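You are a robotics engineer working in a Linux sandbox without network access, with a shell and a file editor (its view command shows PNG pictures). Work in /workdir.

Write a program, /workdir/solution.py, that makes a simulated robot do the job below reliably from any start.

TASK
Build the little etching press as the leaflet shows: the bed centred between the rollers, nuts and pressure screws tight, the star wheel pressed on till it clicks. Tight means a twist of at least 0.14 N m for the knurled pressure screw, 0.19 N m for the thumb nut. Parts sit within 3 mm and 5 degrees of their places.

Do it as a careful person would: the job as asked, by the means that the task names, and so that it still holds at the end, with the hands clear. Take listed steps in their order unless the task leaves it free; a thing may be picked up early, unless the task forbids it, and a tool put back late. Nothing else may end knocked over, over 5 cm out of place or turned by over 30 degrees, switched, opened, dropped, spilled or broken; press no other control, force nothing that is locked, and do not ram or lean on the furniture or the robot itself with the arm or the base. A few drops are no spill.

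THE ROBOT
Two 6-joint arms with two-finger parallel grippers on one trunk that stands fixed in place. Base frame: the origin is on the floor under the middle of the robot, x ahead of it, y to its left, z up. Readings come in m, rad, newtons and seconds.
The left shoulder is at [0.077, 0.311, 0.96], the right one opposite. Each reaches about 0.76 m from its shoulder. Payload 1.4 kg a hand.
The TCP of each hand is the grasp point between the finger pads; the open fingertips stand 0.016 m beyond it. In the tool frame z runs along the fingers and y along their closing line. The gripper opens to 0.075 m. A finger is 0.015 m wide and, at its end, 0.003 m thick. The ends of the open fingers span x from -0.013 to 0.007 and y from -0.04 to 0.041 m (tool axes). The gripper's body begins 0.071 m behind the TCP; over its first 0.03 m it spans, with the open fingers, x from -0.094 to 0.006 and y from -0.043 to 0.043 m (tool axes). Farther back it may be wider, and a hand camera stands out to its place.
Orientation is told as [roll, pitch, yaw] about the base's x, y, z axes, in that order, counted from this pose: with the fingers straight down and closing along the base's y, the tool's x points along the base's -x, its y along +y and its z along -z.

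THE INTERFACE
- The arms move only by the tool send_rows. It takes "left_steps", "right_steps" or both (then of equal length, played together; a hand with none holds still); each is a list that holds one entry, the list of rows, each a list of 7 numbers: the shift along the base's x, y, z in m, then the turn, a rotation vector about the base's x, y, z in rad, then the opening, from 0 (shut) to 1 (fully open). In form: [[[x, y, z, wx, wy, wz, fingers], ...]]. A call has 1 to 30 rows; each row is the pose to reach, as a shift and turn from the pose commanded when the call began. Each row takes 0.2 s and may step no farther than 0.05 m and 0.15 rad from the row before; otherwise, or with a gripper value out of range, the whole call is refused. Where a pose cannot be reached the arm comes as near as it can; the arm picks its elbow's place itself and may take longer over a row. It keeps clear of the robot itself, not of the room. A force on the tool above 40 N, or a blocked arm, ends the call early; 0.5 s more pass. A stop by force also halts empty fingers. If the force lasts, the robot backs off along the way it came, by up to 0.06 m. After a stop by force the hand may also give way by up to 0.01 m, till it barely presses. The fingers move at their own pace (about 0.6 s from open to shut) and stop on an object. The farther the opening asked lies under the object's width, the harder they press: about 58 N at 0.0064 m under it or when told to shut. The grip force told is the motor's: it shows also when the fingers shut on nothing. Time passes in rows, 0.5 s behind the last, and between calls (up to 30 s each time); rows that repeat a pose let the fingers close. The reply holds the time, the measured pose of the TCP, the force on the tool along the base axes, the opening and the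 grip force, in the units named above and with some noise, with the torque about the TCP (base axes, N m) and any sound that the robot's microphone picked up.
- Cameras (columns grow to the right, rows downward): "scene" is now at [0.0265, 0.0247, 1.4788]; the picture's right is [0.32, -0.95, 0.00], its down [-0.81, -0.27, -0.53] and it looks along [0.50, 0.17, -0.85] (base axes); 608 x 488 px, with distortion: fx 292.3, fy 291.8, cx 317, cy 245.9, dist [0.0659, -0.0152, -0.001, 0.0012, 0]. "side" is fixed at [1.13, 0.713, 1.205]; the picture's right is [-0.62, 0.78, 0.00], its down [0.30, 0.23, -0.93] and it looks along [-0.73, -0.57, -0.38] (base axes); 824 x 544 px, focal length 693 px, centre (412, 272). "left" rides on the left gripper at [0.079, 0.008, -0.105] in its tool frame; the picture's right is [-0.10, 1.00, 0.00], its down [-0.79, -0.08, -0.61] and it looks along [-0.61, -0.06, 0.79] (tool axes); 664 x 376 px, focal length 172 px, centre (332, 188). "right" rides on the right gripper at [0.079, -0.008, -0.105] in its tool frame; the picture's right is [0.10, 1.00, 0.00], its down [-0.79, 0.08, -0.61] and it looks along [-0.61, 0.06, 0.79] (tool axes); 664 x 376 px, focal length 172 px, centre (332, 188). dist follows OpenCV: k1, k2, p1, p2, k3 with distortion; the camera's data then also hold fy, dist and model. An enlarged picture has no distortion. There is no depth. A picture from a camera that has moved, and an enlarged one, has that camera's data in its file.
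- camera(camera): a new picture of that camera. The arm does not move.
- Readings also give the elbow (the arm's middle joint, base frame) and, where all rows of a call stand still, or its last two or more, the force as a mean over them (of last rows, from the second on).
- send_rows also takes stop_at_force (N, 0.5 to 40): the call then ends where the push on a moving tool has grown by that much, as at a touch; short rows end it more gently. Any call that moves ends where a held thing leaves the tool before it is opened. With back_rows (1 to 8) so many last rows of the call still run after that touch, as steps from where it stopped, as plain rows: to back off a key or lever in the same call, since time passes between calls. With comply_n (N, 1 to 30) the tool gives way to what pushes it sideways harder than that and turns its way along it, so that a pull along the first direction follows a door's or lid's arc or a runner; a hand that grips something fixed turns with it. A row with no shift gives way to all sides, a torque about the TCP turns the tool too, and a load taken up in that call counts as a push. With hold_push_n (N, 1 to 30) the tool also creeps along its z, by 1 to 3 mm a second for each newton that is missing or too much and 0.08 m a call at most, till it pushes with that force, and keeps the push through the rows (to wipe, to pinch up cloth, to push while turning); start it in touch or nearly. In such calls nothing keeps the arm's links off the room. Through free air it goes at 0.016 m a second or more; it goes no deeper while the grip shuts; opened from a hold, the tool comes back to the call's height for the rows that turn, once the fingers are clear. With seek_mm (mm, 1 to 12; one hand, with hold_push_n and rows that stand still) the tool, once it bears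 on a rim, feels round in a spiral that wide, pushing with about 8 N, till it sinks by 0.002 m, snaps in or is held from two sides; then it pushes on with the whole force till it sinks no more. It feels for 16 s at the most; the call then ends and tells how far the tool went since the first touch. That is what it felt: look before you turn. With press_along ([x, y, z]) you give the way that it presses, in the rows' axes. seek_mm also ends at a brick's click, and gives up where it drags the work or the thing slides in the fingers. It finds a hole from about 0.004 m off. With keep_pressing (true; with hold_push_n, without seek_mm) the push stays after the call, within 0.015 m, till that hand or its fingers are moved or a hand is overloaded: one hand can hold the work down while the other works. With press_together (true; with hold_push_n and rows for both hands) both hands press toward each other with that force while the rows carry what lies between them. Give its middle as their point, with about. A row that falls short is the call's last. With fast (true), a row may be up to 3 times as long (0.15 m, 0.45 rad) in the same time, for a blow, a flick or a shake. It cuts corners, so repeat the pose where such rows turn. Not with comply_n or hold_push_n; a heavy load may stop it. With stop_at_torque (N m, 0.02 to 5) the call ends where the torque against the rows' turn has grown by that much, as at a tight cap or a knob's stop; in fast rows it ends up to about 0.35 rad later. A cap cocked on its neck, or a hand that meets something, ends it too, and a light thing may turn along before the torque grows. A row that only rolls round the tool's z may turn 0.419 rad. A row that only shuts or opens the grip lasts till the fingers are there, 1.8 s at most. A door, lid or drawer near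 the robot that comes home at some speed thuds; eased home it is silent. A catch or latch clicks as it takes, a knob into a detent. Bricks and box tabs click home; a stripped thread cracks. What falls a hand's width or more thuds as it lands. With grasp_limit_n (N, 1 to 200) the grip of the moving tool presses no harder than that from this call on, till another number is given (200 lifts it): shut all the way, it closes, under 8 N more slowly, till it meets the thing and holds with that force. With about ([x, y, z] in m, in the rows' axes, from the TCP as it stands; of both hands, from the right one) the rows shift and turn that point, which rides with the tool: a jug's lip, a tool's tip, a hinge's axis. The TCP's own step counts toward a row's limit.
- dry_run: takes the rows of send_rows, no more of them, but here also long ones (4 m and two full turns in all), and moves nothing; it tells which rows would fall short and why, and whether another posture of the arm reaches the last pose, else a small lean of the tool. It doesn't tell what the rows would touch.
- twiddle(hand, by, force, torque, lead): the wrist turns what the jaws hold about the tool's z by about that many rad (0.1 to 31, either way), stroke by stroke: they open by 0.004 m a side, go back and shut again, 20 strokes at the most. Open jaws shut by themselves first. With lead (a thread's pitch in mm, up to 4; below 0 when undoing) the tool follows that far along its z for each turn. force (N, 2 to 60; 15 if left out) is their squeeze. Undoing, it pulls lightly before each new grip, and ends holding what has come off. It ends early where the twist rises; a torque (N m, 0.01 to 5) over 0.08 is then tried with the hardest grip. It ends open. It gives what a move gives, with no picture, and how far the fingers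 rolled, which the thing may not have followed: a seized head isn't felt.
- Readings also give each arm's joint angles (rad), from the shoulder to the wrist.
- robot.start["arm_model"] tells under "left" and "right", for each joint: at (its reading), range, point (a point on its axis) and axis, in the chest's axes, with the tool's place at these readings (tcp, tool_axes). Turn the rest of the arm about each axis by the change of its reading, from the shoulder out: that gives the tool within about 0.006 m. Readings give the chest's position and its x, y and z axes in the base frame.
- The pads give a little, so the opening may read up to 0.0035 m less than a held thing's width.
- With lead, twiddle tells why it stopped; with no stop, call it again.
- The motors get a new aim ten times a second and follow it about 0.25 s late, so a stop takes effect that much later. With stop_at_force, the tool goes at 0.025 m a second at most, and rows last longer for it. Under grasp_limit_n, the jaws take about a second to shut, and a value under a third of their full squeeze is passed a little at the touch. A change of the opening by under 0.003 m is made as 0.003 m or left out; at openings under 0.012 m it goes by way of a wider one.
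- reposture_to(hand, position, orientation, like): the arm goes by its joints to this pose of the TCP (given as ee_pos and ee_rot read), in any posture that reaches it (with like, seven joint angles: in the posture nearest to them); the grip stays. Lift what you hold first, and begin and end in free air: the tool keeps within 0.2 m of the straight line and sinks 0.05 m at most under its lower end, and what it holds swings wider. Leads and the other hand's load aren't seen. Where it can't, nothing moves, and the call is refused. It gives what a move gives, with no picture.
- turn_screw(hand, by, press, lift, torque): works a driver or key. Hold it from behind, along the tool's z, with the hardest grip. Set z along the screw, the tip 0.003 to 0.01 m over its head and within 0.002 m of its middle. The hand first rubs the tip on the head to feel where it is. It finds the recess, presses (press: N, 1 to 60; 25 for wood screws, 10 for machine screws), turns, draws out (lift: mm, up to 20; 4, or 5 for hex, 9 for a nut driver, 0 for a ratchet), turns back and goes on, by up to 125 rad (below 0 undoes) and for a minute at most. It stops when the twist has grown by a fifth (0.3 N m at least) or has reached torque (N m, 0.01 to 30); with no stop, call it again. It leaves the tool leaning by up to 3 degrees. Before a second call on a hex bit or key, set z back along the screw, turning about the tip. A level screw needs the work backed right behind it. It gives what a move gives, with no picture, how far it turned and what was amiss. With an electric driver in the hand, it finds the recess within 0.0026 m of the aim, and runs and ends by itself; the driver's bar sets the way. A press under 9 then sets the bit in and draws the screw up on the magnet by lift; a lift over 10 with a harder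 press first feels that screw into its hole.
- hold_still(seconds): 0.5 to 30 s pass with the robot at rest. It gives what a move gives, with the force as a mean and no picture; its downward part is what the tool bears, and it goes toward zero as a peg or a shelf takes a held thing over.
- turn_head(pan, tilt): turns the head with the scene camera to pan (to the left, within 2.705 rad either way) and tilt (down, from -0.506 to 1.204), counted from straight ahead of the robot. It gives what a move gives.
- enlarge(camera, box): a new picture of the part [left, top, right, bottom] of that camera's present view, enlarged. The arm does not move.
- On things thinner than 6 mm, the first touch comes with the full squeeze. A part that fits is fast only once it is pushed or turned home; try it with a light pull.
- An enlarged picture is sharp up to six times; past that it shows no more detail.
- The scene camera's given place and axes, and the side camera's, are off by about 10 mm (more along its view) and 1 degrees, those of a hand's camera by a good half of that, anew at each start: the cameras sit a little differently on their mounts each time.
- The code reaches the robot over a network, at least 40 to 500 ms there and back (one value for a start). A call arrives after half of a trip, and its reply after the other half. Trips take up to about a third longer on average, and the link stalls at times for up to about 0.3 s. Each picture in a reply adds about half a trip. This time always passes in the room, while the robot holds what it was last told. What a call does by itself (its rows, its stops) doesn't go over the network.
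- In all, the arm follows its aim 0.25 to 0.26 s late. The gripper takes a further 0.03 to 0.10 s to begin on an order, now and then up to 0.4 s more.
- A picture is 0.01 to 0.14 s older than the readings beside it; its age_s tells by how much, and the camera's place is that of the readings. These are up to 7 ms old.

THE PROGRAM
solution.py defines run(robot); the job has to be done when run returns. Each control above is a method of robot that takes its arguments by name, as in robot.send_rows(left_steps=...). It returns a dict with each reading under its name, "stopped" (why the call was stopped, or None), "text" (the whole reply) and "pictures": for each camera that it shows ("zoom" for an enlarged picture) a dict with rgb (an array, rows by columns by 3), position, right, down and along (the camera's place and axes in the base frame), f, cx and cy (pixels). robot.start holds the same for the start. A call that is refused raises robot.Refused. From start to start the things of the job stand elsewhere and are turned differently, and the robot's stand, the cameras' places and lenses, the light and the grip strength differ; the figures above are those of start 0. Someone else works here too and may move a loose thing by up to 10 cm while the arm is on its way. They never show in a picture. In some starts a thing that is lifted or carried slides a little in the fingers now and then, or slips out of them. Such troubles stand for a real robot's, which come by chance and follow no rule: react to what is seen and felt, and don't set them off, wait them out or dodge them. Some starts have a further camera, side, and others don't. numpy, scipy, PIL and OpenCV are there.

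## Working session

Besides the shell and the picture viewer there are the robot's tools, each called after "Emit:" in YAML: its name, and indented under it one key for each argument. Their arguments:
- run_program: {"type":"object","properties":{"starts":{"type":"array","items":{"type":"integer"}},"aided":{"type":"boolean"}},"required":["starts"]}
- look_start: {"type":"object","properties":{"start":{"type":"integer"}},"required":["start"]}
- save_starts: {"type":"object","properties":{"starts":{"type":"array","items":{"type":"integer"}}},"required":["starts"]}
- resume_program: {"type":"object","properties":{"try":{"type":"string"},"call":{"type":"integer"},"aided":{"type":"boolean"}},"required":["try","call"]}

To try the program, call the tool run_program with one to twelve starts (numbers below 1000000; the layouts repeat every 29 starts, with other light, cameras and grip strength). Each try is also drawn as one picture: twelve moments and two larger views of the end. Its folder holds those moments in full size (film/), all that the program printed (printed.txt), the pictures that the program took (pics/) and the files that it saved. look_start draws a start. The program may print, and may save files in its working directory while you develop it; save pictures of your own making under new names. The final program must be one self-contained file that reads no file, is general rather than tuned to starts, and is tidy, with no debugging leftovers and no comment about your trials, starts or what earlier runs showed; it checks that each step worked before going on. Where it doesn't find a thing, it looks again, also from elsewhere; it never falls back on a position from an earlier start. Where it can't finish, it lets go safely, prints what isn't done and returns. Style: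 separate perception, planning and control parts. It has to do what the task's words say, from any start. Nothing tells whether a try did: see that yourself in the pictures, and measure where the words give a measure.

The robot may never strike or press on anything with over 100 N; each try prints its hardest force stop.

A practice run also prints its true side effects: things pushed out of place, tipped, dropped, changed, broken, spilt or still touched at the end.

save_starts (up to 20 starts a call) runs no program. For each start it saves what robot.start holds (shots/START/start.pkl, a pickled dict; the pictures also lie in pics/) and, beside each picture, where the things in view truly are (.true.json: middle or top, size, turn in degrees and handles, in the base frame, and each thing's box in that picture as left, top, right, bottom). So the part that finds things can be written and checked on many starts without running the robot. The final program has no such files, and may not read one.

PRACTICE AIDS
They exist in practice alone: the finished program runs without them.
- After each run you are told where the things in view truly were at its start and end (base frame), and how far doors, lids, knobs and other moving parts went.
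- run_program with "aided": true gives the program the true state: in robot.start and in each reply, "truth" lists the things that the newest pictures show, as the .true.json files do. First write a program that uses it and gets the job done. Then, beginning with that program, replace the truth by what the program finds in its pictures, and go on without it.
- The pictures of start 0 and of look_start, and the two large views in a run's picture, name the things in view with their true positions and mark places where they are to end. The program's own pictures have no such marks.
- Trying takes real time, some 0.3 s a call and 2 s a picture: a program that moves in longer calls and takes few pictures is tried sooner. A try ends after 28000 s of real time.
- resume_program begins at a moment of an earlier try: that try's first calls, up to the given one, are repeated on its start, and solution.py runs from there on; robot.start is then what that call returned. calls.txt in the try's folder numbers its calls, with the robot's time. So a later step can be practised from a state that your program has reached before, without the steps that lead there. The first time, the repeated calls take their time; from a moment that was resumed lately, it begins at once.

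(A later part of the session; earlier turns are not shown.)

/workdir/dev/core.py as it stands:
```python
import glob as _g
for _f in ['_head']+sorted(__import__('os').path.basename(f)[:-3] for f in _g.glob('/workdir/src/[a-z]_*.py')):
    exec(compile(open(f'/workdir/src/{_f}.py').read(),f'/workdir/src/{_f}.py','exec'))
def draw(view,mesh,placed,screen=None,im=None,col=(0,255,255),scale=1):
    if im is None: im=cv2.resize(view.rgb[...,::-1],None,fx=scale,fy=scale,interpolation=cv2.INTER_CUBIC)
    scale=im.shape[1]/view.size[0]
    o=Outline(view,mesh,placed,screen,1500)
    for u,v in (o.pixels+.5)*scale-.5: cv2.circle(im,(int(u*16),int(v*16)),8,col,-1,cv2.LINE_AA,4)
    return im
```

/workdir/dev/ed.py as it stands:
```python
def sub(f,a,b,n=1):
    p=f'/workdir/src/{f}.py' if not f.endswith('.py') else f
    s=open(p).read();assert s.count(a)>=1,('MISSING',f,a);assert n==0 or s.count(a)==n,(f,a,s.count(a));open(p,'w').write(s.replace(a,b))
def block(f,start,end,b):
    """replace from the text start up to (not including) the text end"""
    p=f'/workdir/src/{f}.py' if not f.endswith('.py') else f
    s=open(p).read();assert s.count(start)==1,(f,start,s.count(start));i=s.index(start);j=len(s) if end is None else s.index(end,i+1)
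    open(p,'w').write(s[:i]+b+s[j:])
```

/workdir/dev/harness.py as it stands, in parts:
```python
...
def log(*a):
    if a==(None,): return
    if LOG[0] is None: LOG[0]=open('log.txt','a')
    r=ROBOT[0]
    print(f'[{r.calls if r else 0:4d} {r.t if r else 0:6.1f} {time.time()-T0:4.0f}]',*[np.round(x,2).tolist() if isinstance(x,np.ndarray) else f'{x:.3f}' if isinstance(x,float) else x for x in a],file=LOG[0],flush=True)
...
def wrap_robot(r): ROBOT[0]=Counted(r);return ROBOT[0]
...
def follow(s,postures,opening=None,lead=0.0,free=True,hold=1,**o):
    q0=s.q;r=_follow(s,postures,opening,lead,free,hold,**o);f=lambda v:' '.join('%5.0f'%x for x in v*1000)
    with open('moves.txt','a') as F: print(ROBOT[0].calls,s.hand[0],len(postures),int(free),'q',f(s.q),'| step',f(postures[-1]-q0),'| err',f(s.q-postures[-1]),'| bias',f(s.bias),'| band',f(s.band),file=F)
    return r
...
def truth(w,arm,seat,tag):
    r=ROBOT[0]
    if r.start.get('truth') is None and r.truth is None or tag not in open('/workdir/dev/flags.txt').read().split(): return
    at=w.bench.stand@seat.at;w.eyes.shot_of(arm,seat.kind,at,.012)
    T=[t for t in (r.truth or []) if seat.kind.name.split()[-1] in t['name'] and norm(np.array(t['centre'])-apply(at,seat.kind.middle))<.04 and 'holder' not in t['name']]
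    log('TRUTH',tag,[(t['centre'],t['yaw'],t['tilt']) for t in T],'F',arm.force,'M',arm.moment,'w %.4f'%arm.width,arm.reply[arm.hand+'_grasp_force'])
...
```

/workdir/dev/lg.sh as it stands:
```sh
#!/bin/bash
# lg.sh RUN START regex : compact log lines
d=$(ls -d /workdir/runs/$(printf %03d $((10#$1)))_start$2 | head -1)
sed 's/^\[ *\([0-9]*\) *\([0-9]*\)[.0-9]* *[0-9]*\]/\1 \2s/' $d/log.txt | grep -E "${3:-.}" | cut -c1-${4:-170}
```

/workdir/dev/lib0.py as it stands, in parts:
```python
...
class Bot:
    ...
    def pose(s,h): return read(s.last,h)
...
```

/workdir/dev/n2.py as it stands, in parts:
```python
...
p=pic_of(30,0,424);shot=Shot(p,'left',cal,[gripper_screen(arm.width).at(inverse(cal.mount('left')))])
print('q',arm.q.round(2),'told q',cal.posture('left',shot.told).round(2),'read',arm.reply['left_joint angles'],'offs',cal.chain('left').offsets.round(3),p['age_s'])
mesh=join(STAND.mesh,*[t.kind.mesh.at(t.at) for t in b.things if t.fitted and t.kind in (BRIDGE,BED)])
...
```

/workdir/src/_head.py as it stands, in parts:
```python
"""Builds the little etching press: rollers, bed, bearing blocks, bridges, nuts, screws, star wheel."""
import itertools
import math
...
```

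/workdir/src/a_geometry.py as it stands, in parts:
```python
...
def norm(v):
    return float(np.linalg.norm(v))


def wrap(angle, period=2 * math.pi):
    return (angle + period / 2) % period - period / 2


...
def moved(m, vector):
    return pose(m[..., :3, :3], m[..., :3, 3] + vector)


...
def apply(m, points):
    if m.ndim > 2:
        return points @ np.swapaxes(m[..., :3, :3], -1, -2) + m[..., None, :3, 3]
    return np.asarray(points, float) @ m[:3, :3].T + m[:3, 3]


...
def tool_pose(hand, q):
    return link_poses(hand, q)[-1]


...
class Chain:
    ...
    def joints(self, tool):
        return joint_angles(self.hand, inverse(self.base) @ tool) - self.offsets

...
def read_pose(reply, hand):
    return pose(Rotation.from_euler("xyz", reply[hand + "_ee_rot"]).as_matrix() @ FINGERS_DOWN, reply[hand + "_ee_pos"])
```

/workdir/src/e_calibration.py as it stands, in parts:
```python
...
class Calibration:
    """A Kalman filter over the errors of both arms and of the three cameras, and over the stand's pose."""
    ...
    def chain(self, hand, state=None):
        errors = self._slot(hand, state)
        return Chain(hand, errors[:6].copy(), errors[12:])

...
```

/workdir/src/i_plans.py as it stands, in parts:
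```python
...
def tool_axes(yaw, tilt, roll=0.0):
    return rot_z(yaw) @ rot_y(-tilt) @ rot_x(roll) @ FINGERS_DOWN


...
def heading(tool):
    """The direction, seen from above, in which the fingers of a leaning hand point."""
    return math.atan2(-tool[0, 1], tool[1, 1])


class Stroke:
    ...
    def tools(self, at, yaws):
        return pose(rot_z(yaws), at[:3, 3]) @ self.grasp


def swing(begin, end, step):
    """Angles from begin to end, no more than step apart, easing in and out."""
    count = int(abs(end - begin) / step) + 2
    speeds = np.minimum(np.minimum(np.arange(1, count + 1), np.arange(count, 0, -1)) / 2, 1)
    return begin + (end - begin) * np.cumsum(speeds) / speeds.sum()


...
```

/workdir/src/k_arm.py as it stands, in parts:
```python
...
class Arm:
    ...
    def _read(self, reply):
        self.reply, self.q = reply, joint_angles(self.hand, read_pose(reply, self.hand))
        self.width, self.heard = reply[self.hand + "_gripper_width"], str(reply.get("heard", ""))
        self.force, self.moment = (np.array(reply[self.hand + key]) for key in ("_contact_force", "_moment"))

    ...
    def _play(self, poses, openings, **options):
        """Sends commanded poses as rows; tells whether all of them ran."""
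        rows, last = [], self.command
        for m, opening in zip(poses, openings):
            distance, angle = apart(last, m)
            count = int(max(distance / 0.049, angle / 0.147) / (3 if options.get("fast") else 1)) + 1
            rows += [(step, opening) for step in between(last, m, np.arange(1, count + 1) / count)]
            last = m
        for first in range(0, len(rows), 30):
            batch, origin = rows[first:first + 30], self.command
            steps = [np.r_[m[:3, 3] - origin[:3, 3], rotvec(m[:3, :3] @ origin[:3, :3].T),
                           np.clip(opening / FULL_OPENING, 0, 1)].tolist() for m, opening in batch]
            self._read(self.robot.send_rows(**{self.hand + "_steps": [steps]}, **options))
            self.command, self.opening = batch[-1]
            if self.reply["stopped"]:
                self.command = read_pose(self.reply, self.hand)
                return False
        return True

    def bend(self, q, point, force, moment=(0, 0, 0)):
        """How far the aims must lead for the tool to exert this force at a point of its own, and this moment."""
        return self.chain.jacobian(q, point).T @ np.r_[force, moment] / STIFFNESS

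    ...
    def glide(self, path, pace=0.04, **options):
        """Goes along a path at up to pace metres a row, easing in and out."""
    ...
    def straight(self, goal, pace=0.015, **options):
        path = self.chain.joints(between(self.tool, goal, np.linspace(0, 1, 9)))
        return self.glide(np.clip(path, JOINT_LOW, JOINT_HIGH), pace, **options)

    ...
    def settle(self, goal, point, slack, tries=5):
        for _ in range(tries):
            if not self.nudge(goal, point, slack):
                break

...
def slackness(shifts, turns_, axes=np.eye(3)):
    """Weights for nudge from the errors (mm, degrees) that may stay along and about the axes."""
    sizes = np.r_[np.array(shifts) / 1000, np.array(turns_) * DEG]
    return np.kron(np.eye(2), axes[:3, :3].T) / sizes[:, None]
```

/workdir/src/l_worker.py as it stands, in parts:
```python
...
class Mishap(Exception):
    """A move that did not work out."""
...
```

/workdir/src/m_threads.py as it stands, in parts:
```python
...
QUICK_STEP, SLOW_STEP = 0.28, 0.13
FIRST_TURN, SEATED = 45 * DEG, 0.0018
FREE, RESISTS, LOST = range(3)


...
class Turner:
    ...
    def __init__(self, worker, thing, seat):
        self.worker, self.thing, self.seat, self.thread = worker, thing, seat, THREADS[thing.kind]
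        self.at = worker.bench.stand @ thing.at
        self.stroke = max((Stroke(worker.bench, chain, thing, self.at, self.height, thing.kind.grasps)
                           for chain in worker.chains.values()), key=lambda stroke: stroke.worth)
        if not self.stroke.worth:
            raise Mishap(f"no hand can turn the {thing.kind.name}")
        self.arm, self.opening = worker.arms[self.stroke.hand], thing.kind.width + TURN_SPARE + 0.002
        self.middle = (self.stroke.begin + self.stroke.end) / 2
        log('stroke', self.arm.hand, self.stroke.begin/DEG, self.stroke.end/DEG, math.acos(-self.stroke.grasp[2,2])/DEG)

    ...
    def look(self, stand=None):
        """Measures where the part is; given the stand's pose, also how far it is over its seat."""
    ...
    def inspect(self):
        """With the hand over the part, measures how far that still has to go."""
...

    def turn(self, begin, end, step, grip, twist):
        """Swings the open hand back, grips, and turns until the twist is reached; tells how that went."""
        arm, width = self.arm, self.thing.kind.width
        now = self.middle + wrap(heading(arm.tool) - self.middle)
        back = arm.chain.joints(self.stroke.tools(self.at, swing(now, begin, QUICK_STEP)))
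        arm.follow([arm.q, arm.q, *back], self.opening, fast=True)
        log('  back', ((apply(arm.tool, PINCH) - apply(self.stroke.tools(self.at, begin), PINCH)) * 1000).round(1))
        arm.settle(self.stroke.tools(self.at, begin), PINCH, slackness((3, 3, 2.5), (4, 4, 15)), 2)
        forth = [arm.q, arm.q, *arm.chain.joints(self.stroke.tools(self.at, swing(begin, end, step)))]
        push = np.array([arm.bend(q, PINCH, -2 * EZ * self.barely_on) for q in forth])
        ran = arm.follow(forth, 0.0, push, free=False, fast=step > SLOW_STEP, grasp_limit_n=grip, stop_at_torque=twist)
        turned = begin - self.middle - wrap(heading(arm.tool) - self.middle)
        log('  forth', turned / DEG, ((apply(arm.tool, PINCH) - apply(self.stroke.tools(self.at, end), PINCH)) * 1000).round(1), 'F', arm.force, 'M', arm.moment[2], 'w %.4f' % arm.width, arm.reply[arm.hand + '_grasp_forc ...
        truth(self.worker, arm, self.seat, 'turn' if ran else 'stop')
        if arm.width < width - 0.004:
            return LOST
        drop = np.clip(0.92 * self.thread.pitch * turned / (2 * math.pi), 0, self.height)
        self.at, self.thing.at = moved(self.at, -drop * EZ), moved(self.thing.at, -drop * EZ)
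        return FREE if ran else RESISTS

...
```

```bash
cd /workdir/dev; ./lg.sh 31 1 . 170 | grep -vE 'colour|track|  back|take|lying' | sed 's/)\] F .*//; s/; the commanded.*//' | awk '$1>=300' | head -120
```

```text
301 397s width 0.024 [0.1, -0.8, 0.3]
302 399s lifted [8.2, 0.4, 1.0, -1.1, 21.1, 0.9] [1.1, 0.7, -1.0] [-0.01, 0.0, -0.03] [-0.29, 6.28, 4.65, 10.21, 0.42, -0.84]
303 399s close 4 left thumb nut 0.80 n282 f1034 [-0.1, 0.0, 0.3, -0.6, 7.1, -0.4]
303 399s bring ease 1.000
306 404s close 6 left thumb nut 0.87 n208 f788 [0.3, -0.8, -0.1, -3.4, 2.6, 0.4]
306 404s close 7 left  0.70 n629 f788 [1.0, 0.2, -0.2, 1.9, -13.0, 1.4]
306 404s studs 0.681 60 [0.41, 0.36, 0.07, 0.03, 0.03, -0.01]
306 404s line [2.1, 7.1, 0.3, 10.4, 24.1, 8.7]
312 412s   -> [1.7, 0.4, 1.3, -4.8, -13.2, -23.4]
313 412s close 8 left thumb nut 0.83 n206 f768 [-0.3, 0.4, 0.1, -4.0, 2.7, -1.1]
313 412s close 9 left  0.72 n603 f768 [0.4, 0.4, 0.9, -0.0, -3.5, -1.8]
313 412s studs 0.694 62 [0.08, 0.43, -0.01, -0.12, 0.03, 0.02]
313 412s line [1.3, -0.4, 0.3, -5.1, -11.8, -21.6]
315 415s   -> [0.4, -0.5, -0.4, 3.0, -5.1, -35.8]
316 417s dip 0 [1.4, -0.8, 7.3, 6.1, -4.0, -34.0] [-1.0, 1.3, 1.6]
317 418s dip 1.500 [1.1, -1.0, 6.9, 4.8, -2.1, -35.5] [-1.3, 1.0, 0.7]
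318 418s close 10 left thumb nut 0.81 n231 f872 [0.5, -1.3, -0.1, -38.1, -10.5, -0.1]
318 418s close 11 left  0.70 n634 f872 [-1.5, -1.2, -1.2, -0.7, 1.2, 1.0]
318 418s studs 0.536 39 [0.23, -0.01, 0.09, 0.11, -0.03, -0.02]
318 418s seen [3.9, -0.1, 8.1, -0.8, -41.4, -36.6]
319 418s TRUTH pressed [([0.571, 0.118, 0.918], -51.0, 4
321 420s close 12 left thumb nut 0.81 n194 f728 [-0.7, 1.0, 0.1, 53.9, 39.2, 0.0]
321 420s close 13 left  0.72 n576 f728 [2.0, 0.6, 2.1, 0.1, -4.0, 2.8]
321 420s studs 0.692 63 [-0.02, 0.39, -0.02, -0.12, 0.01, 0.03]
321 420s line [0.6, 0.0, 1.2, 4.5, 30.8, -37.8]
321 420s   -> [0.6, 0.0, 1.2, 4.5, 30.8, -37.8]
322 423s dip 0 [-0.4, -0.0, 6.3, 9.9, 44.9, -38.8] [-1.7, 1.4, 1.2]
323 423s close 14 left thumb nut 0.75 n242 f895 [-0.3, 0.9, 0.2, -5.1, -0.9, 0.4]
323 423s close 15 left  0.72 n627 f895 [-0.8, -0.5, -1.7, 0.3, 1.4, -0.3]
323 423s studs 0.659 37 [-0.18, 0.01, -0.04, -0.06, -0.0, 0.02]
323 423s seen [-0.6, 0.9, 8.3, 14.8, 38.5, -38.7]
324 423s TRUTH pressed [([0.568, 0.118, 0.918], -51.0, 2
326 425s close 16 left thumb nut 0.83 n203 f776 [0.8, -1.5, -0.3, 3.1, 10.3, -0.7]
326 425s close 17 left  0.74 n594 f776 [0.8, -0.3, 1.5, -0.2, -1.3, 0.4]
326 425s studs 0.654 64 [-0.03, 0.34, -0.0, -0.07, -0.02, 0.03]
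326 425s line [-0.7, 0.9, -0.3, 11.7, 48.7, -36.6]
327 426s   -> [-0.5, -0.1, -0.3, 0.7, 50.2, -28.6]
328 428s dip 0 [-1.2, -0.2, 6.4, 4.9, 61.3, -28.1] [-2.1, 1.1, 0.7]
329 428s close 18 left thumb nut 0.79 n242 f906 [-0.4, 1.1, 0.1, -1.6, 6.9, 1.6]
329 428s close 19 left  0.73 n618 f906 [-0.5, -0.8, -1.5, 0.6, 0.7, -1.4]
329 428s studs 0.514 28 [0.08, 0.37, -0.0, -0.07, 0.02, 0.02]
329 428s seen [-2.1, 1.1, 8.2, 4.8, 62.7, -26.7]
330 428s TRUTH pressed [([0.567, 0.118, 0.918], -51.0, 2
332 430s close 20 left thumb nut 0.81 n208 f783 [0.4, -0.2, -0.1, 1.6, 5.4, 0.1]
332 430s close 21 left  0.72 n595 f783 [0.3, -0.6, 1.7, -0.0, -1.0, -0.3]
332 430s studs 0.646 66 [0.04, 0.35, -0.0, -0.07, 0.01, 0.02]
332 430s line [-2.5, 1.3, -0.0, 9.7, 72.8, -28.2]
335 434s   -> [1.6, -0.2, -1.0, -1.1, 32.5, -34.1]
336 434s close 22 left thumb nut 0.81 n212 f796 [0.2, -0.5, 0.0, -11.0, 1.2, -0.4]
336 434s close 23 left  0.72 n621 f796 [-0.6, 0.3, -1.7, 0.1, 1.3, -2.0]
336 434s studs 0.675 62 [-0.04, 0.37, -0.04, -0.13, 0.04, 0.03]
336 434s line [2.5, -1.1, 0.9, -3.9, 22.3, -32.1]
340 439s   -> [1.8, -0.4, 0.8, 5.9, 25.9, -38.7]
341 441s dip 0 [1.4, -0.2, 5.9, 7.5, 36.8, -35.3] [-3.2, 2.0, 0.1]
342 441s close 24 left thumb nut 0.76 n236 f892 [0.2, -0.7, 0.0, -27.7, -3.4, 0.4]
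342 441s close 25 left  0.69 n615 f892 [-0.3, -0.7, 0.0, -0.1, 1.4, 1.3]
342 441s studs 0.589 21 [0.18, 0.39, -0.0, -0.1, 0.05, 0.01]
342 441s seen [2.1, -0.1, 5.9, 2.9, 9.7, -36.6]
343 441s TRUTH pressed [([0.569, 0.118, 0.915], -51.0, 0
344 444s first turn 76.728 [1.7, 0.8, 4.9, -8.1, 10.4, -819.2] [-2.8, 1.2, 2.3]
348 447s TRUTH released [([0.569, 0.118, 0.915], -95.0, 0
348 447s stroke left 40.584 -79.416 55.000
353 453s close 27 left thumb nut 0.81 n260 f795 [0.4, 0.3, -0.7, 4.5, -0.1, -0.0]
353 453s close 28 left  0.65 n763 f795 [0.1, -0.5, 0.0, -1.9, -1.8, 1.1]
353 453s height [0.7, 0.4, 5.8]
355 456s close 29 left thumb nut 0.75 n288 f876 [-1.2, -0.5, 0.2, -3.3, 2.0, -0.0]
357 466s STOP stopped in row 22 (left hand): the torque grew by the amount asked
357 466s   forth 116.392 [-0.4, 1.9, 0.6] F [0.5, 0.6, 2.3] M -0.040 w 0.0240 34.500 h 5.8
358 466s TRUTH stop [([0.569, 0.118, 0.915], 149.0, 0
362 474s   forth 32.939 [-0.0, 3.6, -3.0] F [-2.5, -0.3, -0.6] M 0.080 w 0.0243 42.000 h 5.5
364 478s   forth 33.031 [0.2, 3.1, -0.6] F [-0.8, 0.3, -0.9] M 0.040 w 0.0244 41.200 h 5.5
369 483s close 31 left thumb nut 0.78 n259 f781 [-0.0, 0.4, -0.0, 3.0, 2.9, -0.0]
369 483s close 32 left  0.65 n762 f781 [-0.2, -0.4, -0.0, -1.3, -1.1, 1.7]
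369 483s height [0.5, 0.5, 5.4]
371 486s close 33 left thumb nut 0.75 n290 f893 [-0.2, -0.4, 0.0, -5.5, -0.9, -0.0]
373 491s   forth 119.266 [0.1, 2.6, -1.8] F [-5.8, 0.5, -0.4] M 0.030 w 0.0241 29.300 h 5.4
376 499s   forth 119.403 [-0.4, 4.0, -2.6] F [-5.3, 1.0, -0.7] M 0.050 w 0.0241 34.700 h 5.1
378 505s   forth 119.168 [0.1, 2.8, -0.3] F [-2.8, -0.4, 0.5] M 0.070 w 0.0244 35.700 h 4.8
382 514s   forth 119.311 [-0.6, 3.8, 2.0] F [-5.0, -0.6, 0.1] M 0.050 w 0.0241 34.300 h 4.5
386 521s STOP stopped in row 9 (left hand): the torque grew by the amount asked
386 521s   forth 74.998 [-3.3, 2.2, 0.7] F [-0.8, 1.0, 2.8] M 0.000 w 0.0248 35.200 h 4.2
387 521s TRUTH stop [([0.569, 0.119, 0.913], -96.0, 0
391 529s   forth 32.591 [-0.4, 2.7, 2.6] F [-2.9, 1.3, 0.4] M 0.070 w 0.0241 40.800 h 4.0
395 537s   forth 33.646 [-0.1, 2.0, 1.5] F [-2.3, 0.4, 0.8] M 0.040 w 0.0238 41.100 h 3.9
400 542s close 35 left thumb nut 0.80 n267 f826 [-0.1, 0.3, -0.2, -0.1, 4.3, -0.0]
400 542s close 36 left  0.64 n747 f826 [-1.0, -0.9, 0.4, -7.4, 5.7, 6.4]
400 542s height [0.3, -0.2, 3.9]
402 544s close 37 left thumb nut 0.87 n293 f927 [0.6, 0.8, -0.2, -8.0, -7.4, -0.0]
406 553s   forth 118.507 [-0.0, 0.9, 0.8] F [-3.9, 0.6, 0.5] M 0.050 w 0.0244 34.700 h 3.9
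410 562s MOVED press stand [524.0, 61.0, 825.0, -90.0]
410 562s   forth 119.814 [-0.7, 0.9, 0.8] F [-2.8, 0.4, 0.0] M -0.040 w 0.0241 36.000 h 3.6
414 570s MOVED press bed [525.0, 63.0, 841.0, -90.0]
414 570s STOP stopped in row 9 (left hand): the torque grew by the amount asked
414 570s   forth 70.805 [0.4, -1.2, 2.1] F [-2.8, 0.7, 2.9] M -0.030 w 0.0240 35.500 h 3.3
415 570s TRUTH stop [([0.567, 0.121, 0.912], -104.0, 0
419 577s   forth 31.636 [-0.8, 3.1, -6.3] F [-0.2, -1.4, -1.3] M 0.640 w 0.0244 42.400 h 3.1
423 585s   forth 31.770 [-0.3, 2.8, -6.7] F [-0.5, -2.6, -3.2] M 0.700 w 0.0244 42.500 h 3.0
428 590s close 39 left thumb nut 0.80 n279 f877 [-0.9, 0.4, 0.1, 2.8, 2.2, -0.0]
428 590s close 40 left  0.69 n754 f877 [-0.7, -1.0, 0.8, -9.6, -0.9, 6.0]
428 590s height [0.4, -0.4, 2.8]
430 593s close 41 left thumb nut 0.87 n213 f956 [1.1, 0.9, -0.3, -8.9, -11.9, -0.0]
434 601s   forth 119.223 [-0.2, -1.1, -4.1] F [-1.4, 0.3, 0.6] M 0.140 w 0.0240 33.600 h 2.8
438 610s MOVED press stand [523.0, 64.0, 825.0, -88.0]
438 610s MOVED press bed [523.0, 65.0, 841.0, -88.0]
438 610s   forth 119.099 [-2.7, 0.8, -3.7] F [-4.4, 1.4, 0.2] M 0.130 w 0.0240 34.400 h 2.5
442 619s STOP stopped in row 12 (left hand): the torque grew by the amount asked
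442 619s   forth 118.949 [-3.5, 1.8, -0.1] F [1.5, 1.5, 3.0] M -0.070 w 0.0241 33.100 h 2.2
443 619s TRUTH stop [([0.564, 0.125, 0.911], -153.0, 0
447 626s STOP stopped in row 6 (left hand): the torque grew by the amount asked
447 626s   forth 10.319 [-5.4, 3.5, -9.3] F [2.6, -0.2, -2.5] M 0.030 w 0.0248 41.900 h 1.9
448 626s TRUTH stop [([0.564, 0.125, 0.911], -156.0, 0
454 630s close 44 left thumb nut 0.80 n266 f815 [0.0, -0.1, 0.2, 3.6, 2.0, -0.0]
454 630s close 45 left  0.66 n762 f815 [0.3, -0.2, 0.5, -4.1, -2.1, 0.1]
454 630s height [0.1, -0.6, 1.7]
454 630s DONE thumb nut [44.0, 59.0]
454 630s SNAPSHOT 8 call 454
454 630s ABORT
```

```bash
cd /workdir/dev; awk '$1>=354 && $1<=447' ../runs/031_start1/moves.txt | awk -F'|' '{print $1 "|" $3 "|" $4}' | sed 's/  */ /g' | head -75
```

```text
354 l 5 1 q 339 437 1781 -62 1554 40 | err -1 -2 -4 -6 -3 2 | bias -1 -5 -4 -2 1 -1 
356 l 7 1 q 548 802 1077 839 2442 1097 | err 1 0 -6 8 -1 5 | bias -1 -5 -2 -5 1 -2 
357 l 20 0 q 136 721 1244 647 690 -919 | err 1 -73 139 -156 28 91 | bias -1 -5 -2 -5 1 -2 
359 l 8 1 q 422 472 1728 22 1885 284 | err 1 12 -14 18 19 18 | bias -1 -9 1 -8 -2 -6 
360 l 2 1 q 421 468 1727 29 1883 288 | err -1 2 -0 8 8 4 | bias -1 -9 1 -8 -5 -6 
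361 l 2 1 q 425 469 1729 27 1897 290 | err -2 0 2 7 8 4 | bias -0 -9 1 -10 -7 -7 
362 l 8 0 q 264 458 1757 -13 1278 -179 | err 2 -2 12 -8 29 7 | bias -0 -9 1 -10 -7 -7 
363 l 6 1 q 423 465 1732 22 1876 280 | err 2 4 -10 18 11 15 | bias -1 -11 4 -14 -10 -11 
364 l 8 0 q 263 454 1758 -15 1275 -178 | err 2 -6 12 -10 25 8 | bias -1 -11 4 -14 -10 -11 
365 l 2 0 q 265 452 1759 -17 1277 -176 | err 2 -2 1 -2 2 2 | bias -1 -11 4 -14 -10 -11 
366 l 4 1 q 266 414 1716 59 1281 -175 | err 2 -8 5 -3 5 1 | bias -1 -8 3 -13 -10 -11 
367 l 6 1 q 341 408 1736 28 1568 43 | err 0 4 -7 6 10 4 | bias -1 -9 4 -15 -13 -12 
370 l 5 1 q 341 432 1786 -52 1564 42 | err 1 -4 -4 6 7 3 | bias -1 -8 6 -17 -15 -13 
372 l 7 1 q 541 814 1056 864 2418 1114 | err -6 12 -28 35 -25 22 | bias 1 -11 9 -20 -12 -16 
373 l 11 0 q 137 767 1156 755 690 -1004 | err 2 -27 50 -47 27 7 | bias 1 -11 9 -20 -12 -16 
374 l 11 1 q 546 815 1052 866 2424 1113 | err -1 13 -33 37 -20 21 | bias 1 -15 13 -24 -8 -20 
375 l 2 1 q 540 815 1047 880 2424 1113 | err -2 -0 -5 14 -5 4 | bias 1 -15 13 -24 -7 -21 
376 l 11 0 q 134 770 1154 763 689 -1012 | err -1 -24 47 -37 26 -1 | bias 1 -15 13 -24 -7 -21 
377 l 11 1 q 542 811 1057 855 2428 1104 | err -4 9 -29 27 -15 12 | bias 3 -18 16 -28 -3 -25 
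378 l 11 0 q 137 758 1171 741 691 -1003 | err 2 -36 63 -59 28 8 | bias 3 -18 16 -28 -3 -25 
379 l 11 1 q 548 812 1051 863 2435 1108 | err 1 10 -36 37 -9 16 | bias 2 -20 20 -31 -1 -28 
380 l 2 1 q 545 809 1055 860 2434 1106 | err -3 -3 -12 8 -12 -2 | bias 2 -20 24 -34 3 -28 
381 l 2 1 q 544 810 1055 862 2435 1107 | err -1 1 -14 12 -2 1 | bias 2 -20 27 -37 4 -28 
382 l 11 0 q 134 757 1164 755 688 -1009 | err -0 -38 55 -43 25 2 | bias 2 -20 27 -37 4 -28 
383 l 11 1 q 546 803 1072 850 2442 1102 | err -0 0 -16 25 -1 11 | bias 3 -21 31 -41 4 -32 
384 l 2 1 q 544 803 1077 837 2442 1103 | err -2 -0 -7 3 -0 1 | bias 3 -21 33 -42 4 -32 
385 l 2 1 q 541 801 1076 854 2426 1103 | err -1 -2 -1 13 -0 -0 | bias 3 -21 33 -45 4 -32 
386 l 11 0 q 281 434 1794 -47 1320 -184 | err 147 -361 685 -844 657 827 | bias 3 -21 33 -45 4 -32 
388 l 6 1 q 434 442 1778 -38 1918 271 | err 13 -21 34 -36 52 6 | bias -1 -17 29 -42 0 -33 
389 l 2 1 q 442 447 1778 -63 1931 277 | err 7 -10 -0 -9 21 3 | bias -1 -14 29 -39 -3 -34 
390 l 2 1 q 448 455 1786 -74 1976 276 | err 6 -6 8 -11 43 -1 | bias -1 -12 29 -39 -7 -34 
391 l 8 0 q 270 436 1802 -77 1295 -181 | err 9 -26 53 -66 45 6 | bias -1 -12 29 -39 -7 -34 
392 l 6 1 q 429 454 1769 -28 1903 266 | err 8 -10 24 -26 37 1 | bias -3 -9 26 -35 -10 -35 
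393 l 2 1 q 429 453 1769 -37 1903 272 | err 2 -1 0 -5 19 1 | bias -4 -9 26 -34 -14 -35 
394 l 2 1 q 430 454 1770 -37 1903 279 | err 1 -3 1 -0 10 4 | bias -4 -9 26 -34 -17 -36 
395 l 8 0 q 263 444 1793 -70 1265 -184 | err 1 -18 44 -59 15 3 | bias -4 -9 26 -34 -17 -36 
396 l 2 0 q 265 441 1824 -97 1280 -182 | err 2 -3 30 -27 15 2 | bias -4 -9 26 -34 -17 -36 
397 l 4 1 q 269 393 1826 -72 1302 -182 | err 5 -14 47 -54 22 -0 | bias -4 -5 22 -30 -17 -36 
398 l 7 1 q 347 402 1771 -6 1591 36 | err 7 -4 25 -22 33 -2 | bias -6 -4 18 -27 -21 -36 
401 l 4 1 q 345 432 1823 -91 1581 36 | err 6 -3 24 -25 25 -1 | bias -7 -3 15 -23 -24 -36 
403 l 7 1 q 540 831 1052 881 2436 1125 | err -3 35 -51 67 -6 39 | bias -7 -6 18 -27 -22 -39 
404 l 2 1 q 537 843 978 950 2436 1146 | err -3 12 -52 58 -0 21 | bias -7 -6 22 -30 -22 -39 
405 l 2 1 q 535 858 954 977 2420 1180 | err -2 16 -44 45 -8 29 | bias -7 -6 26 -34 -20 -43 
406 l 11 0 q 126 740 1227 670 655 -974 | err -4 -55 115 -130 -6 43 | bias -7 -6 26 -34 -20 -43 
407 l 11 1 q 542 831 1054 872 2441 1119 | err -1 35 -50 60 -2 33 | bias -6 -10 29 -37 -20 -46 
408 l 2 1 q 540 846 982 937 2443 1130 | err -2 15 -52 53 -3 11 | bias -6 -10 33 -41 -19 -46 
409 l 2 1 q 538 860 969 961 2437 1156 | err -1 14 -28 34 0 19 | bias -6 -10 36 -45 -19 -50 
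410 l 11 0 q 126 733 1241 665 651 -1012 | err -4 -62 129 -134 -10 5 | bias -6 -10 36 -45 -19 -50 
411 l 11 1 q 540 825 1071 855 2439 1107 | err -2 28 -33 44 -3 21 | bias -6 -14 40 -48 -18 -54 
412 l 2 1 q 539 831 1012 915 2440 1118 | err -2 6 -36 45 0 11 | bias -6 -14 44 -52 -18 -54 
413 l 2 1 q 540 832 1014 916 2435 1137 | err 1 1 -12 17 4 12 | bias -6 -14 47 -55 -19 -57 
414 l 11 0 q 298 430 1829 -121 1387 -124 | err 167 -365 715 -919 725 894 | bias -6 -14 47 -55 -19 -57 
416 l 5 1 q 426 453 1802 -63 1892 238 | err 10 -9 49 -54 30 -23 | bias -9 -11 44 -52 -23 -53 
417 l 2 1 q 427 451 1827 -131 1899 236 | err 0 -2 25 -41 7 -10 | bias -9 -11 44 -48 -23 -50 
418 l 2 1 q 427 451 1833 -136 1899 234 | err -0 -0 18 -21 7 -7 | bias -9 -11 40 -45 -25 -48 
419 l 8 0 q 261 452 1821 -107 1286 -154 | err 5 -10 67 -93 40 36 | bias -9 -11 40 -45 -25 -48 
420 l 5 1 q 419 451 1796 -52 1880 245 | err 3 -11 44 -43 17 -16 | bias -10 -8 36 -41 -29 -45 
421 l 2 1 q 419 451 1809 -99 1878 246 | err 0 0 12 -22 9 -2 | bias -10 -8 36 -37 -31 -44 
422 l 2 1 q 421 451 1833 -133 1879 238 | err 1 0 24 -29 8 -8 | bias -10 -8 36 -34 -34 -44 
423 l 8 0 q 260 456 1816 -103 1282 -154 | err 4 -7 61 -88 36 36 | bias -10 -8 36 -34 -34 -44 
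424 l 2 0 q 261 454 1853 -145 1273 -173 | err 1 -2 37 -42 -10 -18 | bias -10 -8 36 -34 -34 -44 
425 l 4 1 q 260 405 1864 -125 1270 -178 | err -0 -11 53 -59 -3 -5 | bias -10 -5 33 -30 -34 -44 
426 l 7 1 q 339 402 1799 -30 1572 27 | err 3 -4 46 -40 18 -9 | bias -11 -4 29 -27 -37 -41 
429 l 4 1 q 336 422 1849 -107 1560 27 | err 0 -7 38 -35 5 -9 | bias -11 -1 26 -23 -39 -39 
431 l 7 1 q 534 821 1082 862 2422 1116 | err -6 34 -41 62 -19 33 | bias -9 -5 29 -27 -35 -43 
432 l 2 1 q 533 840 1006 938 2426 1132 | err -6 19 -49 65 -16 17 | bias -7 -5 33 -30 -32 -43 
433 l 2 1 q 531 858 962 974 2412 1164 | err -2 18 -43 46 -11 26 | bias -7 -5 33 -34 -29 -46 
434 l 11 0 q 121 755 1228 670 633 -988 | err -6 -36 105 -127 -27 35 | bias -7 -5 33 -34 -29 -46 
435 l 11 1 q 539 812 1109 840 2436 1103 | err -2 24 -15 41 -5 20 | bias -6 -9 36 -37 -27 -50 
436 l 2 1 q 538 819 1042 896 2436 1109 | err -1 8 -31 44 -1 6 | bias -6 -9 40 -41 -27 -50 
437 l 2 1 q 536 823 1041 901 2435 1132 | err -2 3 -13 23 -0 14 | bias -6 -9 44 -45 -27 -53 
438 l 11 0 q 119 741 1252 661 635 -990 | err -8 -50 128 -135 -25 33 | bias -6 -9 44 -45 -27 -53 
439 l 11 1 q 538 814 1101 837 2437 1094 | err -2 27 -24 39 -4 11 | bias -6 -12 47 -48 -26 -57 
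440 l 2 1 q 537 816 1080 851 2437 1104 | err -1 18 -21 25 0 7 | bias -6 -16 47 -52 -26 -59 
441 l 2 1 q 544 819 1069 857 2461 1109 | err -2 3 -12 15 -4 3 | bias -5 -16 47 -55 -25 -60 
```

```bash
cd /workdir; cp solution.py dev/stub.py; cat > solution.py <<'E'
import sys; sys.path.insert(0,'/workdir/dev')
from harness import *
def run(robot):
    robot=wrap_robot(robot);cal=Calibration(robot.start);arm=Arm(robot,'left',cal)
    A=arm.chain.joints(pose(tool_axes(0.3,.6),(0.42,.35,1.05)));B=arm.chain.joints(pose(tool_axes(-0.9,.9),(0.5,.25,1.02)))
    def probe(tag):
        e=[]
        for g in (A,B):
            arm.bias[:]=0;arm.band=FRICTION_LAG.copy();arm.glide([arm.q,g]);e.append(arm.q-g)
        log(tag,(np.array(e)*1000).round())
    probe('first');probe('again')
    def stop():
        arm.follow([B+(A-B)*s for s in np.linspace(0,1,6)],fast=True,stop_at_torque=.03)
    stop();probe('after stop')
    m=tool_pose('left',arm.q);e=Rotation.from_matrix(m[:3,:3]@FINGERS_DOWN).as_euler('xyz')
    q0=arm.q;r=robot.reposture_to(hand='left',position=m[:3,3].tolist(),orientation=e.tolist(),like=arm.reply['left_joint angles']);log(r['text'][:300])
    arm._read(r);arm.command=m;log('moved',((arm.q-q0)*1000).round(1))
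    probe('after reposture');probe('again')
    log(robot.dry_run(left_steps=[[[0.5,0,0,0,0,0,1]]])['text'][:600])
    arm.glide([arm.q,A],0.005,stop_at_force=0.6);probe('after force stop')
    m=tool_pose('left',arm.q);e=Rotation.from_matrix(m[:3,:3]@FINGERS_DOWN).as_euler('xyz')
    q0=arm.q;r=robot.reposture_to(hand='left',position=m[:3,3].tolist(),orientation=e.tolist(),like=arm.reply['left_joint angles'])
    arm._read(r);arm.command=m;log('moved',((arm.q-q0)*1000).round(1))
    probe('after reposture')
E
```

```text
(no output)
```

Emit:
run_program:
  starts: [1]

```text
start 1: the program ran to its end; ended at 52 s after 19 calls; force stops 0; side effects: none; picture: runs/032_start1/film.png
truly, at the start (base frame, m): press stand middle [0.525, 0.059, 0.825], turned -91.0 degrees; long drive roller middle [0.382, 0.363, 0.765], turned -11.0 degrees; short pressure roller middle [0.457, 0.347, 0.765], turned 150.0 degrees; press bed middle [0.486, 0.197, 0.751], turned -90.0 degrees; bearing block middle [0.328, -0.046, 0.754], turned 11.0 degrees; bridge middle [0.586, 0.511, 0.748], turned 154.0 degrees; bearing block middle [0.329, -0.405, 0.754], turned 56.0 degrees; bridge middle [0.615, 0.369, 0.748], turned -118.0 degrees; knurled pressure screw middle [0.578, -0.316, 0.768], turned -75.0 degrees; thumb nut middle [0.453, -0.193, 0.747], turned -99.0 degrees; thumb nut middle [0.355, -0.234, 0.747], turned -109.0 degrees; knurled pressure screw middle [0.593, -0.374, 0.768], turned -75.0 degrees; thumb nut middle [0.449, -0.27, 0.747], turned -60.0 degrees; thumb nut middle [0.517, -0.387, 0.747], turned 121.0 degrees; star wheel middle [0.57, -0.184, 0.754], turned -63.0 degrees; roller cradle middle [0.422, 0.361, 0.747], turned -111.0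 degrees
truly, at the end (base frame, m): press stand middle [0.525, 0.059, 0.825], turned -91.0 degrees; long drive roller middle [0.382, 0.363, 0.765], turned -11.0 degrees; short pressure roller middle [0.457, 0.347, 0.765], turned 150.0 degrees; press bed middle [0.486, 0.197, 0.751], turned -90.0 degrees; bearing block middle [0.328, -0.046, 0.754], turned 11.0 degrees; bridge middle [0.586, 0.511, 0.748], turned 154.0 degrees; bearing block middle [0.329, -0.405, 0.754], turned 56.0 degrees; bridge middle [0.615, 0.369, 0.748], turned -118.0 degrees; knurled pressure screw middle [0.578, -0.316, 0.768], turned -75.0 degrees; thumb nut middle [0.453, -0.193, 0.747], turned -99.0 degrees; thumb nut middle [0.355, -0.234, 0.747], turned -109.0 degrees; knurled pressure screw middle [0.593, -0.374, 0.768], turned -75.0 degrees; thumb nut middle [0.449, -0.27, 0.747], turned -60.0 degrees; thumb nut middle [0.517, -0.387, 0.747], turned 121.0 degrees; star wheel middle [0.57, -0.184, 0.754], turned -63.0 degrees; roller cradle middle [0.422, 0.361, 0.747], turned -111.0 degrees
```

```bash
cd /workdir/dev; ./lg.sh 32 1 . 400
```

```text
2 6s first [[3.0, -2.0, -5.0, 2.0, 0.0, 9.0], [1.0, 5.0, -3.0, -6.0, 0.0, -3.0]]
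4 13s again [[-2.0, -0.0, 2.0, 6.0, 3.0, 6.0], [4.0, 9.0, -3.0, -6.0, 1.0, -3.0]]
7 21s after stop [[2.0, 8.0, 3.0, -4.0, -3.0, -1.0], [1.0, 4.0, 2.0, -4.0, 3.0, -5.0]]
8 21s time_s: 21.8
left_ee_pos: [0.501, 0.2509, 1.0179]
left_ee_rot: [0.007, -0.897, -0.904]
left_contact_force: [-0.9, 0.6, -0.8]
left_moment: [0.01, 0.0, 0.04]
left_gripper_width: 0.075
left_grasp_force: 0.0
left_joint angles: [-0.082, 0.243, 0.0, 1.567, 0.721, 0.866, -0.752]
left_elbow: [0.143, 0.3069,
8 21s moved [-1.5, -1.1, 2.1, -2.7, 1.4, 2.7]
10 28s after reposture [[-3.0, 0.0, 6.0, 11.0, 1.0, 5.0], [0.0, 5.0, -0.0, -8.0, 4.0, -6.0]]
12 36s again [[-3.0, -1.0, 4.0, 10.0, 4.0, 5.0], [2.0, 4.0, 1.0, -7.0, 1.0, -6.0]]
13 36s left hand would fall short: row 1 (row 1: the arm can't take that pose from this posture; short by 0.37 m and 0.0 rad; no clear posture reaches the last pose from here)
14 37s STOP stopped in row 2 (left hand): the force on the tool changed by as much as was asked; the commanded pose now lies on the row's line, as far along as the tool got
16 44s after force stop [[4.0, 2.0, -0.0, 9.0, 5.0, 0.0], [4.0, 4.0, 3.0, -9.0, 3.0, -9.0]]
17 45s moved [-1.8, -0.1, -2.1, 1.7, 0.4, -0.8]
19 52s after reposture [[-2.0, -5.0, 6.0, 7.0, 2.0, 5.0], [4.0, 4.0, 5.0, -5.0, 3.0, -4.0]]
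```

```bash
cd /workdir; cat > solution.py <<'E'
import sys; sys.path.insert(0,'/workdir/dev')
from harness import *
def run(robot):
    robot=wrap_robot(robot);cal=Calibration(robot.start);arm=Arm(robot,'left',cal)
    A=arm.chain.joints(pose(tool_axes(0.3,.6),(0.42,.35,1.05)));B=arm.chain.joints(pose(tool_axes(-0.9,.9),(0.5,.25,1.02)))
    def probe(tag):
        e=[]
        for g in (A,B):
            arm.bias[:]=0;arm.band=FRICTION_LAG.copy();arm.glide([arm.q,g]);e.append(arm.q-g)
        log(tag,(np.array(e)*1000).round())
    probe('first');probe('again')
    for d in (.015,.04):
        arm.command=moved(arm.command,np.array([.01,0,.01]));probe('desynced')
        m=tool_pose('left',arm.q-[0,d,d,d,0,0]);e=Rotation.from_matrix(m[:3,:3]@FINGERS_DOWN).as_euler('xyz')
        q0=arm.q;r=robot.reposture_to(hand='left',position=m[:3,3].tolist(),orientation=e.tolist(),like=arm.reply['left_joint angles'])
        arm._read(r);arm.command=m;log('moved',((arm.q-q0)*1000).round(1),r['text'][-200:])
        probe('after reposture')
E
```

```text
(no output)
```

Emit:
run_program:
  starts: [1]
  aided: true

```text
start 1: the program ran to its end; ended at 44 s after 14 calls; force stops 0; side effects: none; picture: runs/033_start1/film.png
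truly, at the start (base frame, m): press stand middle [0.525, 0.059, 0.825], turned -91.0 degrees; long drive roller middle [0.382, 0.363, 0.765], turned -11.0 degrees; short pressure roller middle [0.457, 0.347, 0.765], turned 150.0 degrees; press bed middle [0.486, 0.197, 0.751], turned -90.0 degrees; bearing block middle [0.328, -0.046, 0.754], turned 11.0 degrees; bridge middle [0.586, 0.511, 0.748], turned 154.0 degrees; bearing block middle [0.329, -0.405, 0.754], turned 56.0 degrees; bridge middle [0.615, 0.369, 0.748], turned -118.0 degrees; knurled pressure screw middle [0.578, -0.316, 0.768], turned -75.0 degrees; thumb nut middle [0.453, -0.193, 0.747], turned -99.0 degrees; thumb nut middle [0.355, -0.234, 0.747], turned -109.0 degrees; knurled pressure screw middle [0.593, -0.374, 0.768], turned -75.0 degrees; thumb nut middle [0.449, -0.27, 0.747], turned -60.0 degrees; thumb nut middle [0.517, -0.387, 0.747], turned 121.0 degrees; star wheel middle [0.57, -0.184, 0.754], turned -63.0 degrees; roller cradle middle [0.422, 0.361, 0.747], turned -111.0 degrees
truly, at the end (base frame, m): press stand middle [0.525, 0.059, 0.825], turned -91.0 degrees; long drive roller middle [0.382, 0.363, 0.765], turned -11.0 degrees; short pressure roller middle [0.457, 0.347, 0.765], turned 150.0 degrees; press bed middle [0.486, 0.197, 0.751], turned -90.0 degrees; bearing block middle [0.328, -0.046, 0.754], turned 11.0 degrees; bridge middle [0.586, 0.511, 0.748], turned 154.0 degrees; bearing block middle [0.329, -0.405, 0.754], turned 56.0 degrees; bridge middle [0.615, 0.369, 0.748], turned -118.0 degrees; knurled pressure screw middle [0.578, -0.316, 0.768], turned -75.0 degrees; thumb nut middle [0.453, -0.193, 0.747], turned -99.0 degrees; thumb nut middle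 [0.355, -0.234, 0.747], turned -109.0 degrees; knurled pressure screw middle [0.593, -0.374, 0.768], turned -75.0 degrees; thumb nut middle [0.449, -0.27, 0.747], turned -60.0 degrees; thumb nut middle [0.517, -0.387, 0.747], turned 121.0 degrees; star wheel middle [0.57, -0.184, 0.754], turned -63.0 degrees; roller cradle middle [0.422, 0.361, 0.747], turned -111.0 degrees
```

```bash
cd /workdir/dev; ./lg.sh 33 1 . 200 | grep -v "^[a-z]"; cp stub.py ../solution.py
```

```text
1 2s MOVED press stand [525.0, 59.0, 825.0, -91.0]
2 6s first [[3.0, -2.0, -5.0, 2.0, 0.0, 9.0], [3.0, 7.0, -4.0, -9.0, 1.0, -3.0]]
4 13s again [[-0.0, -2.0, 7.0, 6.0, 3.0, 6.0], [3.0, 3.0, 4.0, -7.0, 1.0, -4.0]]
6 20s desynced [[-4.0, -49.0, 88.0, -36.0, 1.0, 6.0], [1.0, -28.0, 81.0, -52.0, -0.0, -7.0]]
7 21s moved [-2.8, -0.3, -3.2, -0.9, -0.9, -1.3] 0, 1.539, 1.381, 1.559, 0.267]
9 28s after reposture [[-5.0, -2.0, -1.0, 5.0, -1.0, 7.0], [3.0, 5.0, -0.0, -4.0, 4.0, -3.0]]
11 35s desynced [[-9.0, -48.0, 86.0, -35.0, -0.0, 0.0], [-1.0, -34.0, 83.0, -48.0, 3.0, -8.0]]
12 36s moved [-1.4, -16.7, -21.9, -22.9, -1.7, -0.1] 0, 1.539, 1.381, 1.559, 0.267]
14 43s after reposture [[-1.0, -6.0, -0.0, 4.0, 2.0, 5.0], [2.0, 1.0, 4.0, -7.0, 6.0, -4.0]]
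```

```bash
cd /workdir/dev; python - <<'E'
from ed import *
sub('k_arm','''                self.command = read_pose(self.reply, self.hand)
                return False
        return True
''','''                self._anchor()
                return False
        return True

    def _anchor(self):
        """A stop leaves the commanded pose unknown, so the pose that the arm is in is commanded anew."""
        self.command, heard = read_pose(self.reply, self.hand), self.heard
        place, turn, joints = (self.reply[self.hand + key] for key in ("_ee_pos", "_ee_rot", "_joint angles"))
        with contextlib.suppress(self.robot.Refused):
            self._read(self.robot.reposture_to(hand=self.hand, position=place, orientation=turn, like=joints))
        self.heard += heard
''')
sub('_head','import itertools','import contextlib\nimport itertools')
sub('m_threads','FIRST_TURN, SEATED = 45 * DEG, 0.0018\nFREE, RESISTS, LOST = range(3)\n','FIRST_TURN, SEATED = 45 * DEG, 0.001\nTURN_GRIP, RESISTANCE = 36, 0.1\n')
sub('m_threads','''        self.middle = (self.stroke.begin + self.stroke.end) / 2
''','''        self.middle, self.span = (self.stroke.begin + self.stroke.end) / 2, self.stroke.begin - self.stroke.end
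        self.idle = [0.06]
''')
block('m_threads','    def turn(self, begin',None,'''    def swing_back(self, yaw):
        """Opens the fingers and swings the hand back to a heading."""
        arm = self.arm
        now = self.middle + wrap(heading(arm.tool) - self.middle)
        back = arm.chain.joints(self.stroke.tools(self.at, swing(now, yaw, QUICK_STEP)))
        arm.follow([arm.q, arm.q, *back], self.opening, fast=True)
        log('  back', ((apply(arm.tool, PINCH) - apply(self.stroke.tools(self.at, yaw), PINCH)) * 1000).round(1))
        arm.settle(self.stroke.tools(self.at, yaw), PINCH, slackness((3, 3, 2.5), (4, 4, 15)), 2)

    def turn(self, begin, end, grip):
        """Grips and turns; returns the twist beyond that of a free turn, or None if the fingers slid off."""
        arm, slowly = self.arm, self.barely_on
        yaws = swing(begin, end, SLOW_STEP if slowly else QUICK_STEP)
        forth = [arm.q] * (2 if arm.opening else 0) + list(arm.chain.joints(self.stroke.tools(self.at, yaws)))
        push = np.array([arm.bend(q, PINCH, -2 * EZ * slowly) for q in forth])
        ran = arm.follow(forth, 0.0, push, free=False, fast=True, grasp_limit_n=grip)
        astray = apply(arm.tool, PINCH) - apply(self.stroke.tools(self.at, end), PINCH)
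        log('  forth', (begin - end) / DEG, (astray * 1000).round(1), 'F', arm.force, 'M', arm.moment[2], 'w %.4f' % arm.width, arm.reply[arm.hand + '_grasp_force'], 'h %.1f' % (self.height * 1000))
        truth(self.worker, arm, self.seat, 'turn' if self.height > 0.0003 else 'stop')
        drop = min(self.thread.pitch * (begin - end) / (2 * math.pi), self.height)
        self.at, self.thing.at = moved(self.at, -drop * EZ), moved(self.thing.at, -drop * EZ)
        if not ran or arm.width < self.thing.kind.width - 0.004 or norm(astray[:2]) > 0.009:
            return None
        twist = arm.moment[2] - np.median(self.idle)
        if twist < RESISTANCE:
            self.idle.append(arm.moment[2])
        return twist

    def turn_until(self, wanted, yaws, grip=TURN_GRIP):
        """One stroke with halts at the headings; tells whether the twist was reached, or gives None."""
        self.swing_back(yaws[0])
        for begin, end in zip(yaws, yaws[1:]):
            twist = self.turn(begin, end, grip)
            if twist is None or twist > wanted:
                return None if twist is None else True
        return False

    def run_down(self):
        """Long strokes, near the seat bit by bit; tells whether the part then resists."""
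        a_stroke = self.thread.pitch * self.span / (2 * math.pi)
        for _ in range(int((1.1 * self.height + 0.001) / a_stroke) + 1):
            bits = 1 if self.height > a_stroke + 0.0003 else int(self.span / (35 * DEG)) + 1
            resists = self.turn_until(RESISTANCE, np.linspace(self.stroke.begin, self.stroke.end, bits + 1))
            if resists is not False:
                return bool(resists) or self.height < SEATED
        return False

    def tighten(self):
        """Winds the wrist up in small steps; tells whether the twist got safely over the tight one."""
        yaws = self.middle + np.linspace(1, -1, 8) * min(0.2, self.span / 2)
        return any(self.turn_until(self.thread.tight + 0.07, yaws, grip) for grip in (40, 45, 50))

    def work(self):
        tight = False
        for _ in range(8):
            self.inspect()
            if tight and self.height < SEATED:
                self.thing.at = self.seat.at
                return
            self.arm.straight(self.stroke.tools(self.at, self.middle), 0.01)
            self.look()
            tight = self.run_down() and self.tighten()
        raise Mishap(f"the {self.thing.kind.name} does not get tight")
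''')
E
echo "stop pressed released stop9" > flags.txt; python -c "import harness"
```

```text
(no output)
```

Emit:
resume_program:
  try: "030_start1"
  call: 290
  aided: true

```text
start 1: the program ran to its end; ended at 787 s after 231 calls; force stops 0; side effects: none; picture: runs/034_start1/film.png
truly, at the start (base frame, m): press stand middle [0.525, 0.059, 0.825], turned -91.0 degrees; long drive roller middle [0.382, 0.363, 0.765], turned -11.0 degrees; short pressure roller middle [0.457, 0.347, 0.765], turned 150.0 degrees; press bed middle [0.486, 0.197, 0.751], turned -90.0 degrees; bearing block middle [0.328, -0.046, 0.754], turned 11.0 degrees; bridge middle [0.586, 0.511, 0.748], turned 154.0 degrees; bearing block middle [0.329, -0.405, 0.754], turned 56.0 degrees; bridge middle [0.615, 0.369, 0.748], turned -118.0 degrees; knurled pressure screw middle [0.578, -0.316, 0.768], turned -75.0 degrees; thumb nut middle [0.453, -0.193, 0.747], turned -99.0 degrees; thumb nut middle [0.355, -0.234, 0.747], turned -109.0 degrees; knurled pressure screw middle [0.593, -0.374, 0.768], turned -75.0 degrees; thumb nut middle [0.449, -0.27, 0.747], turned -60.0 degrees; thumb nut middle [0.517, -0.387, 0.747], turned 121.0 degrees; star wheel middle [0.57, -0.184, 0.754], turned -63.0 degrees; roller cradle middle [0.422, 0.361, 0.747], turned -111.0 degrees
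truly, at the end (base frame, m): press stand middle [0.524, 0.061, 0.825], turned -89.0 degrees; long drive roller middle [0.524, 0.05, 0.812], turned 1.0 degrees; short pressure roller middle [0.523, 0.062, 0.854], turned 1.0 degrees; press bed middle [0.524, 0.063, 0.841], turned -89.0 degrees; bearing block middle [0.523, 0.12, 0.875], turned 91.0 degrees; bridge middle [0.523, 0.002, 0.898], turned 91.0 degrees; bearing block middle [0.524, 0.002, 0.874], turned 91.0 degrees; bridge middle [0.523, 0.12, 0.898], turned -89.0 degrees; knurled pressure screw middle [0.578, -0.316, 0.768], turned -75.0 degrees; thumb nut middle [0.568, 0.003, 0.909], turned -105.0 degrees; thumb nut middle [0.567, 0.121, 0.909], turned -82.0 degrees; knurled pressure screw middle [0.593, -0.374, 0.768], turned -75.0 degrees; thumb nut middle [0.449, -0.27, 0.747], turned -60.0 degrees; thumb nut middle [0.517, -0.387, 0.747], turned 121.0 degrees; star wheel middle [0.57, -0.184, 0.754], turned -63.0 degrees; leaflet middle [0.796, -0.046, 0.873], turned -89.0 degrees
```

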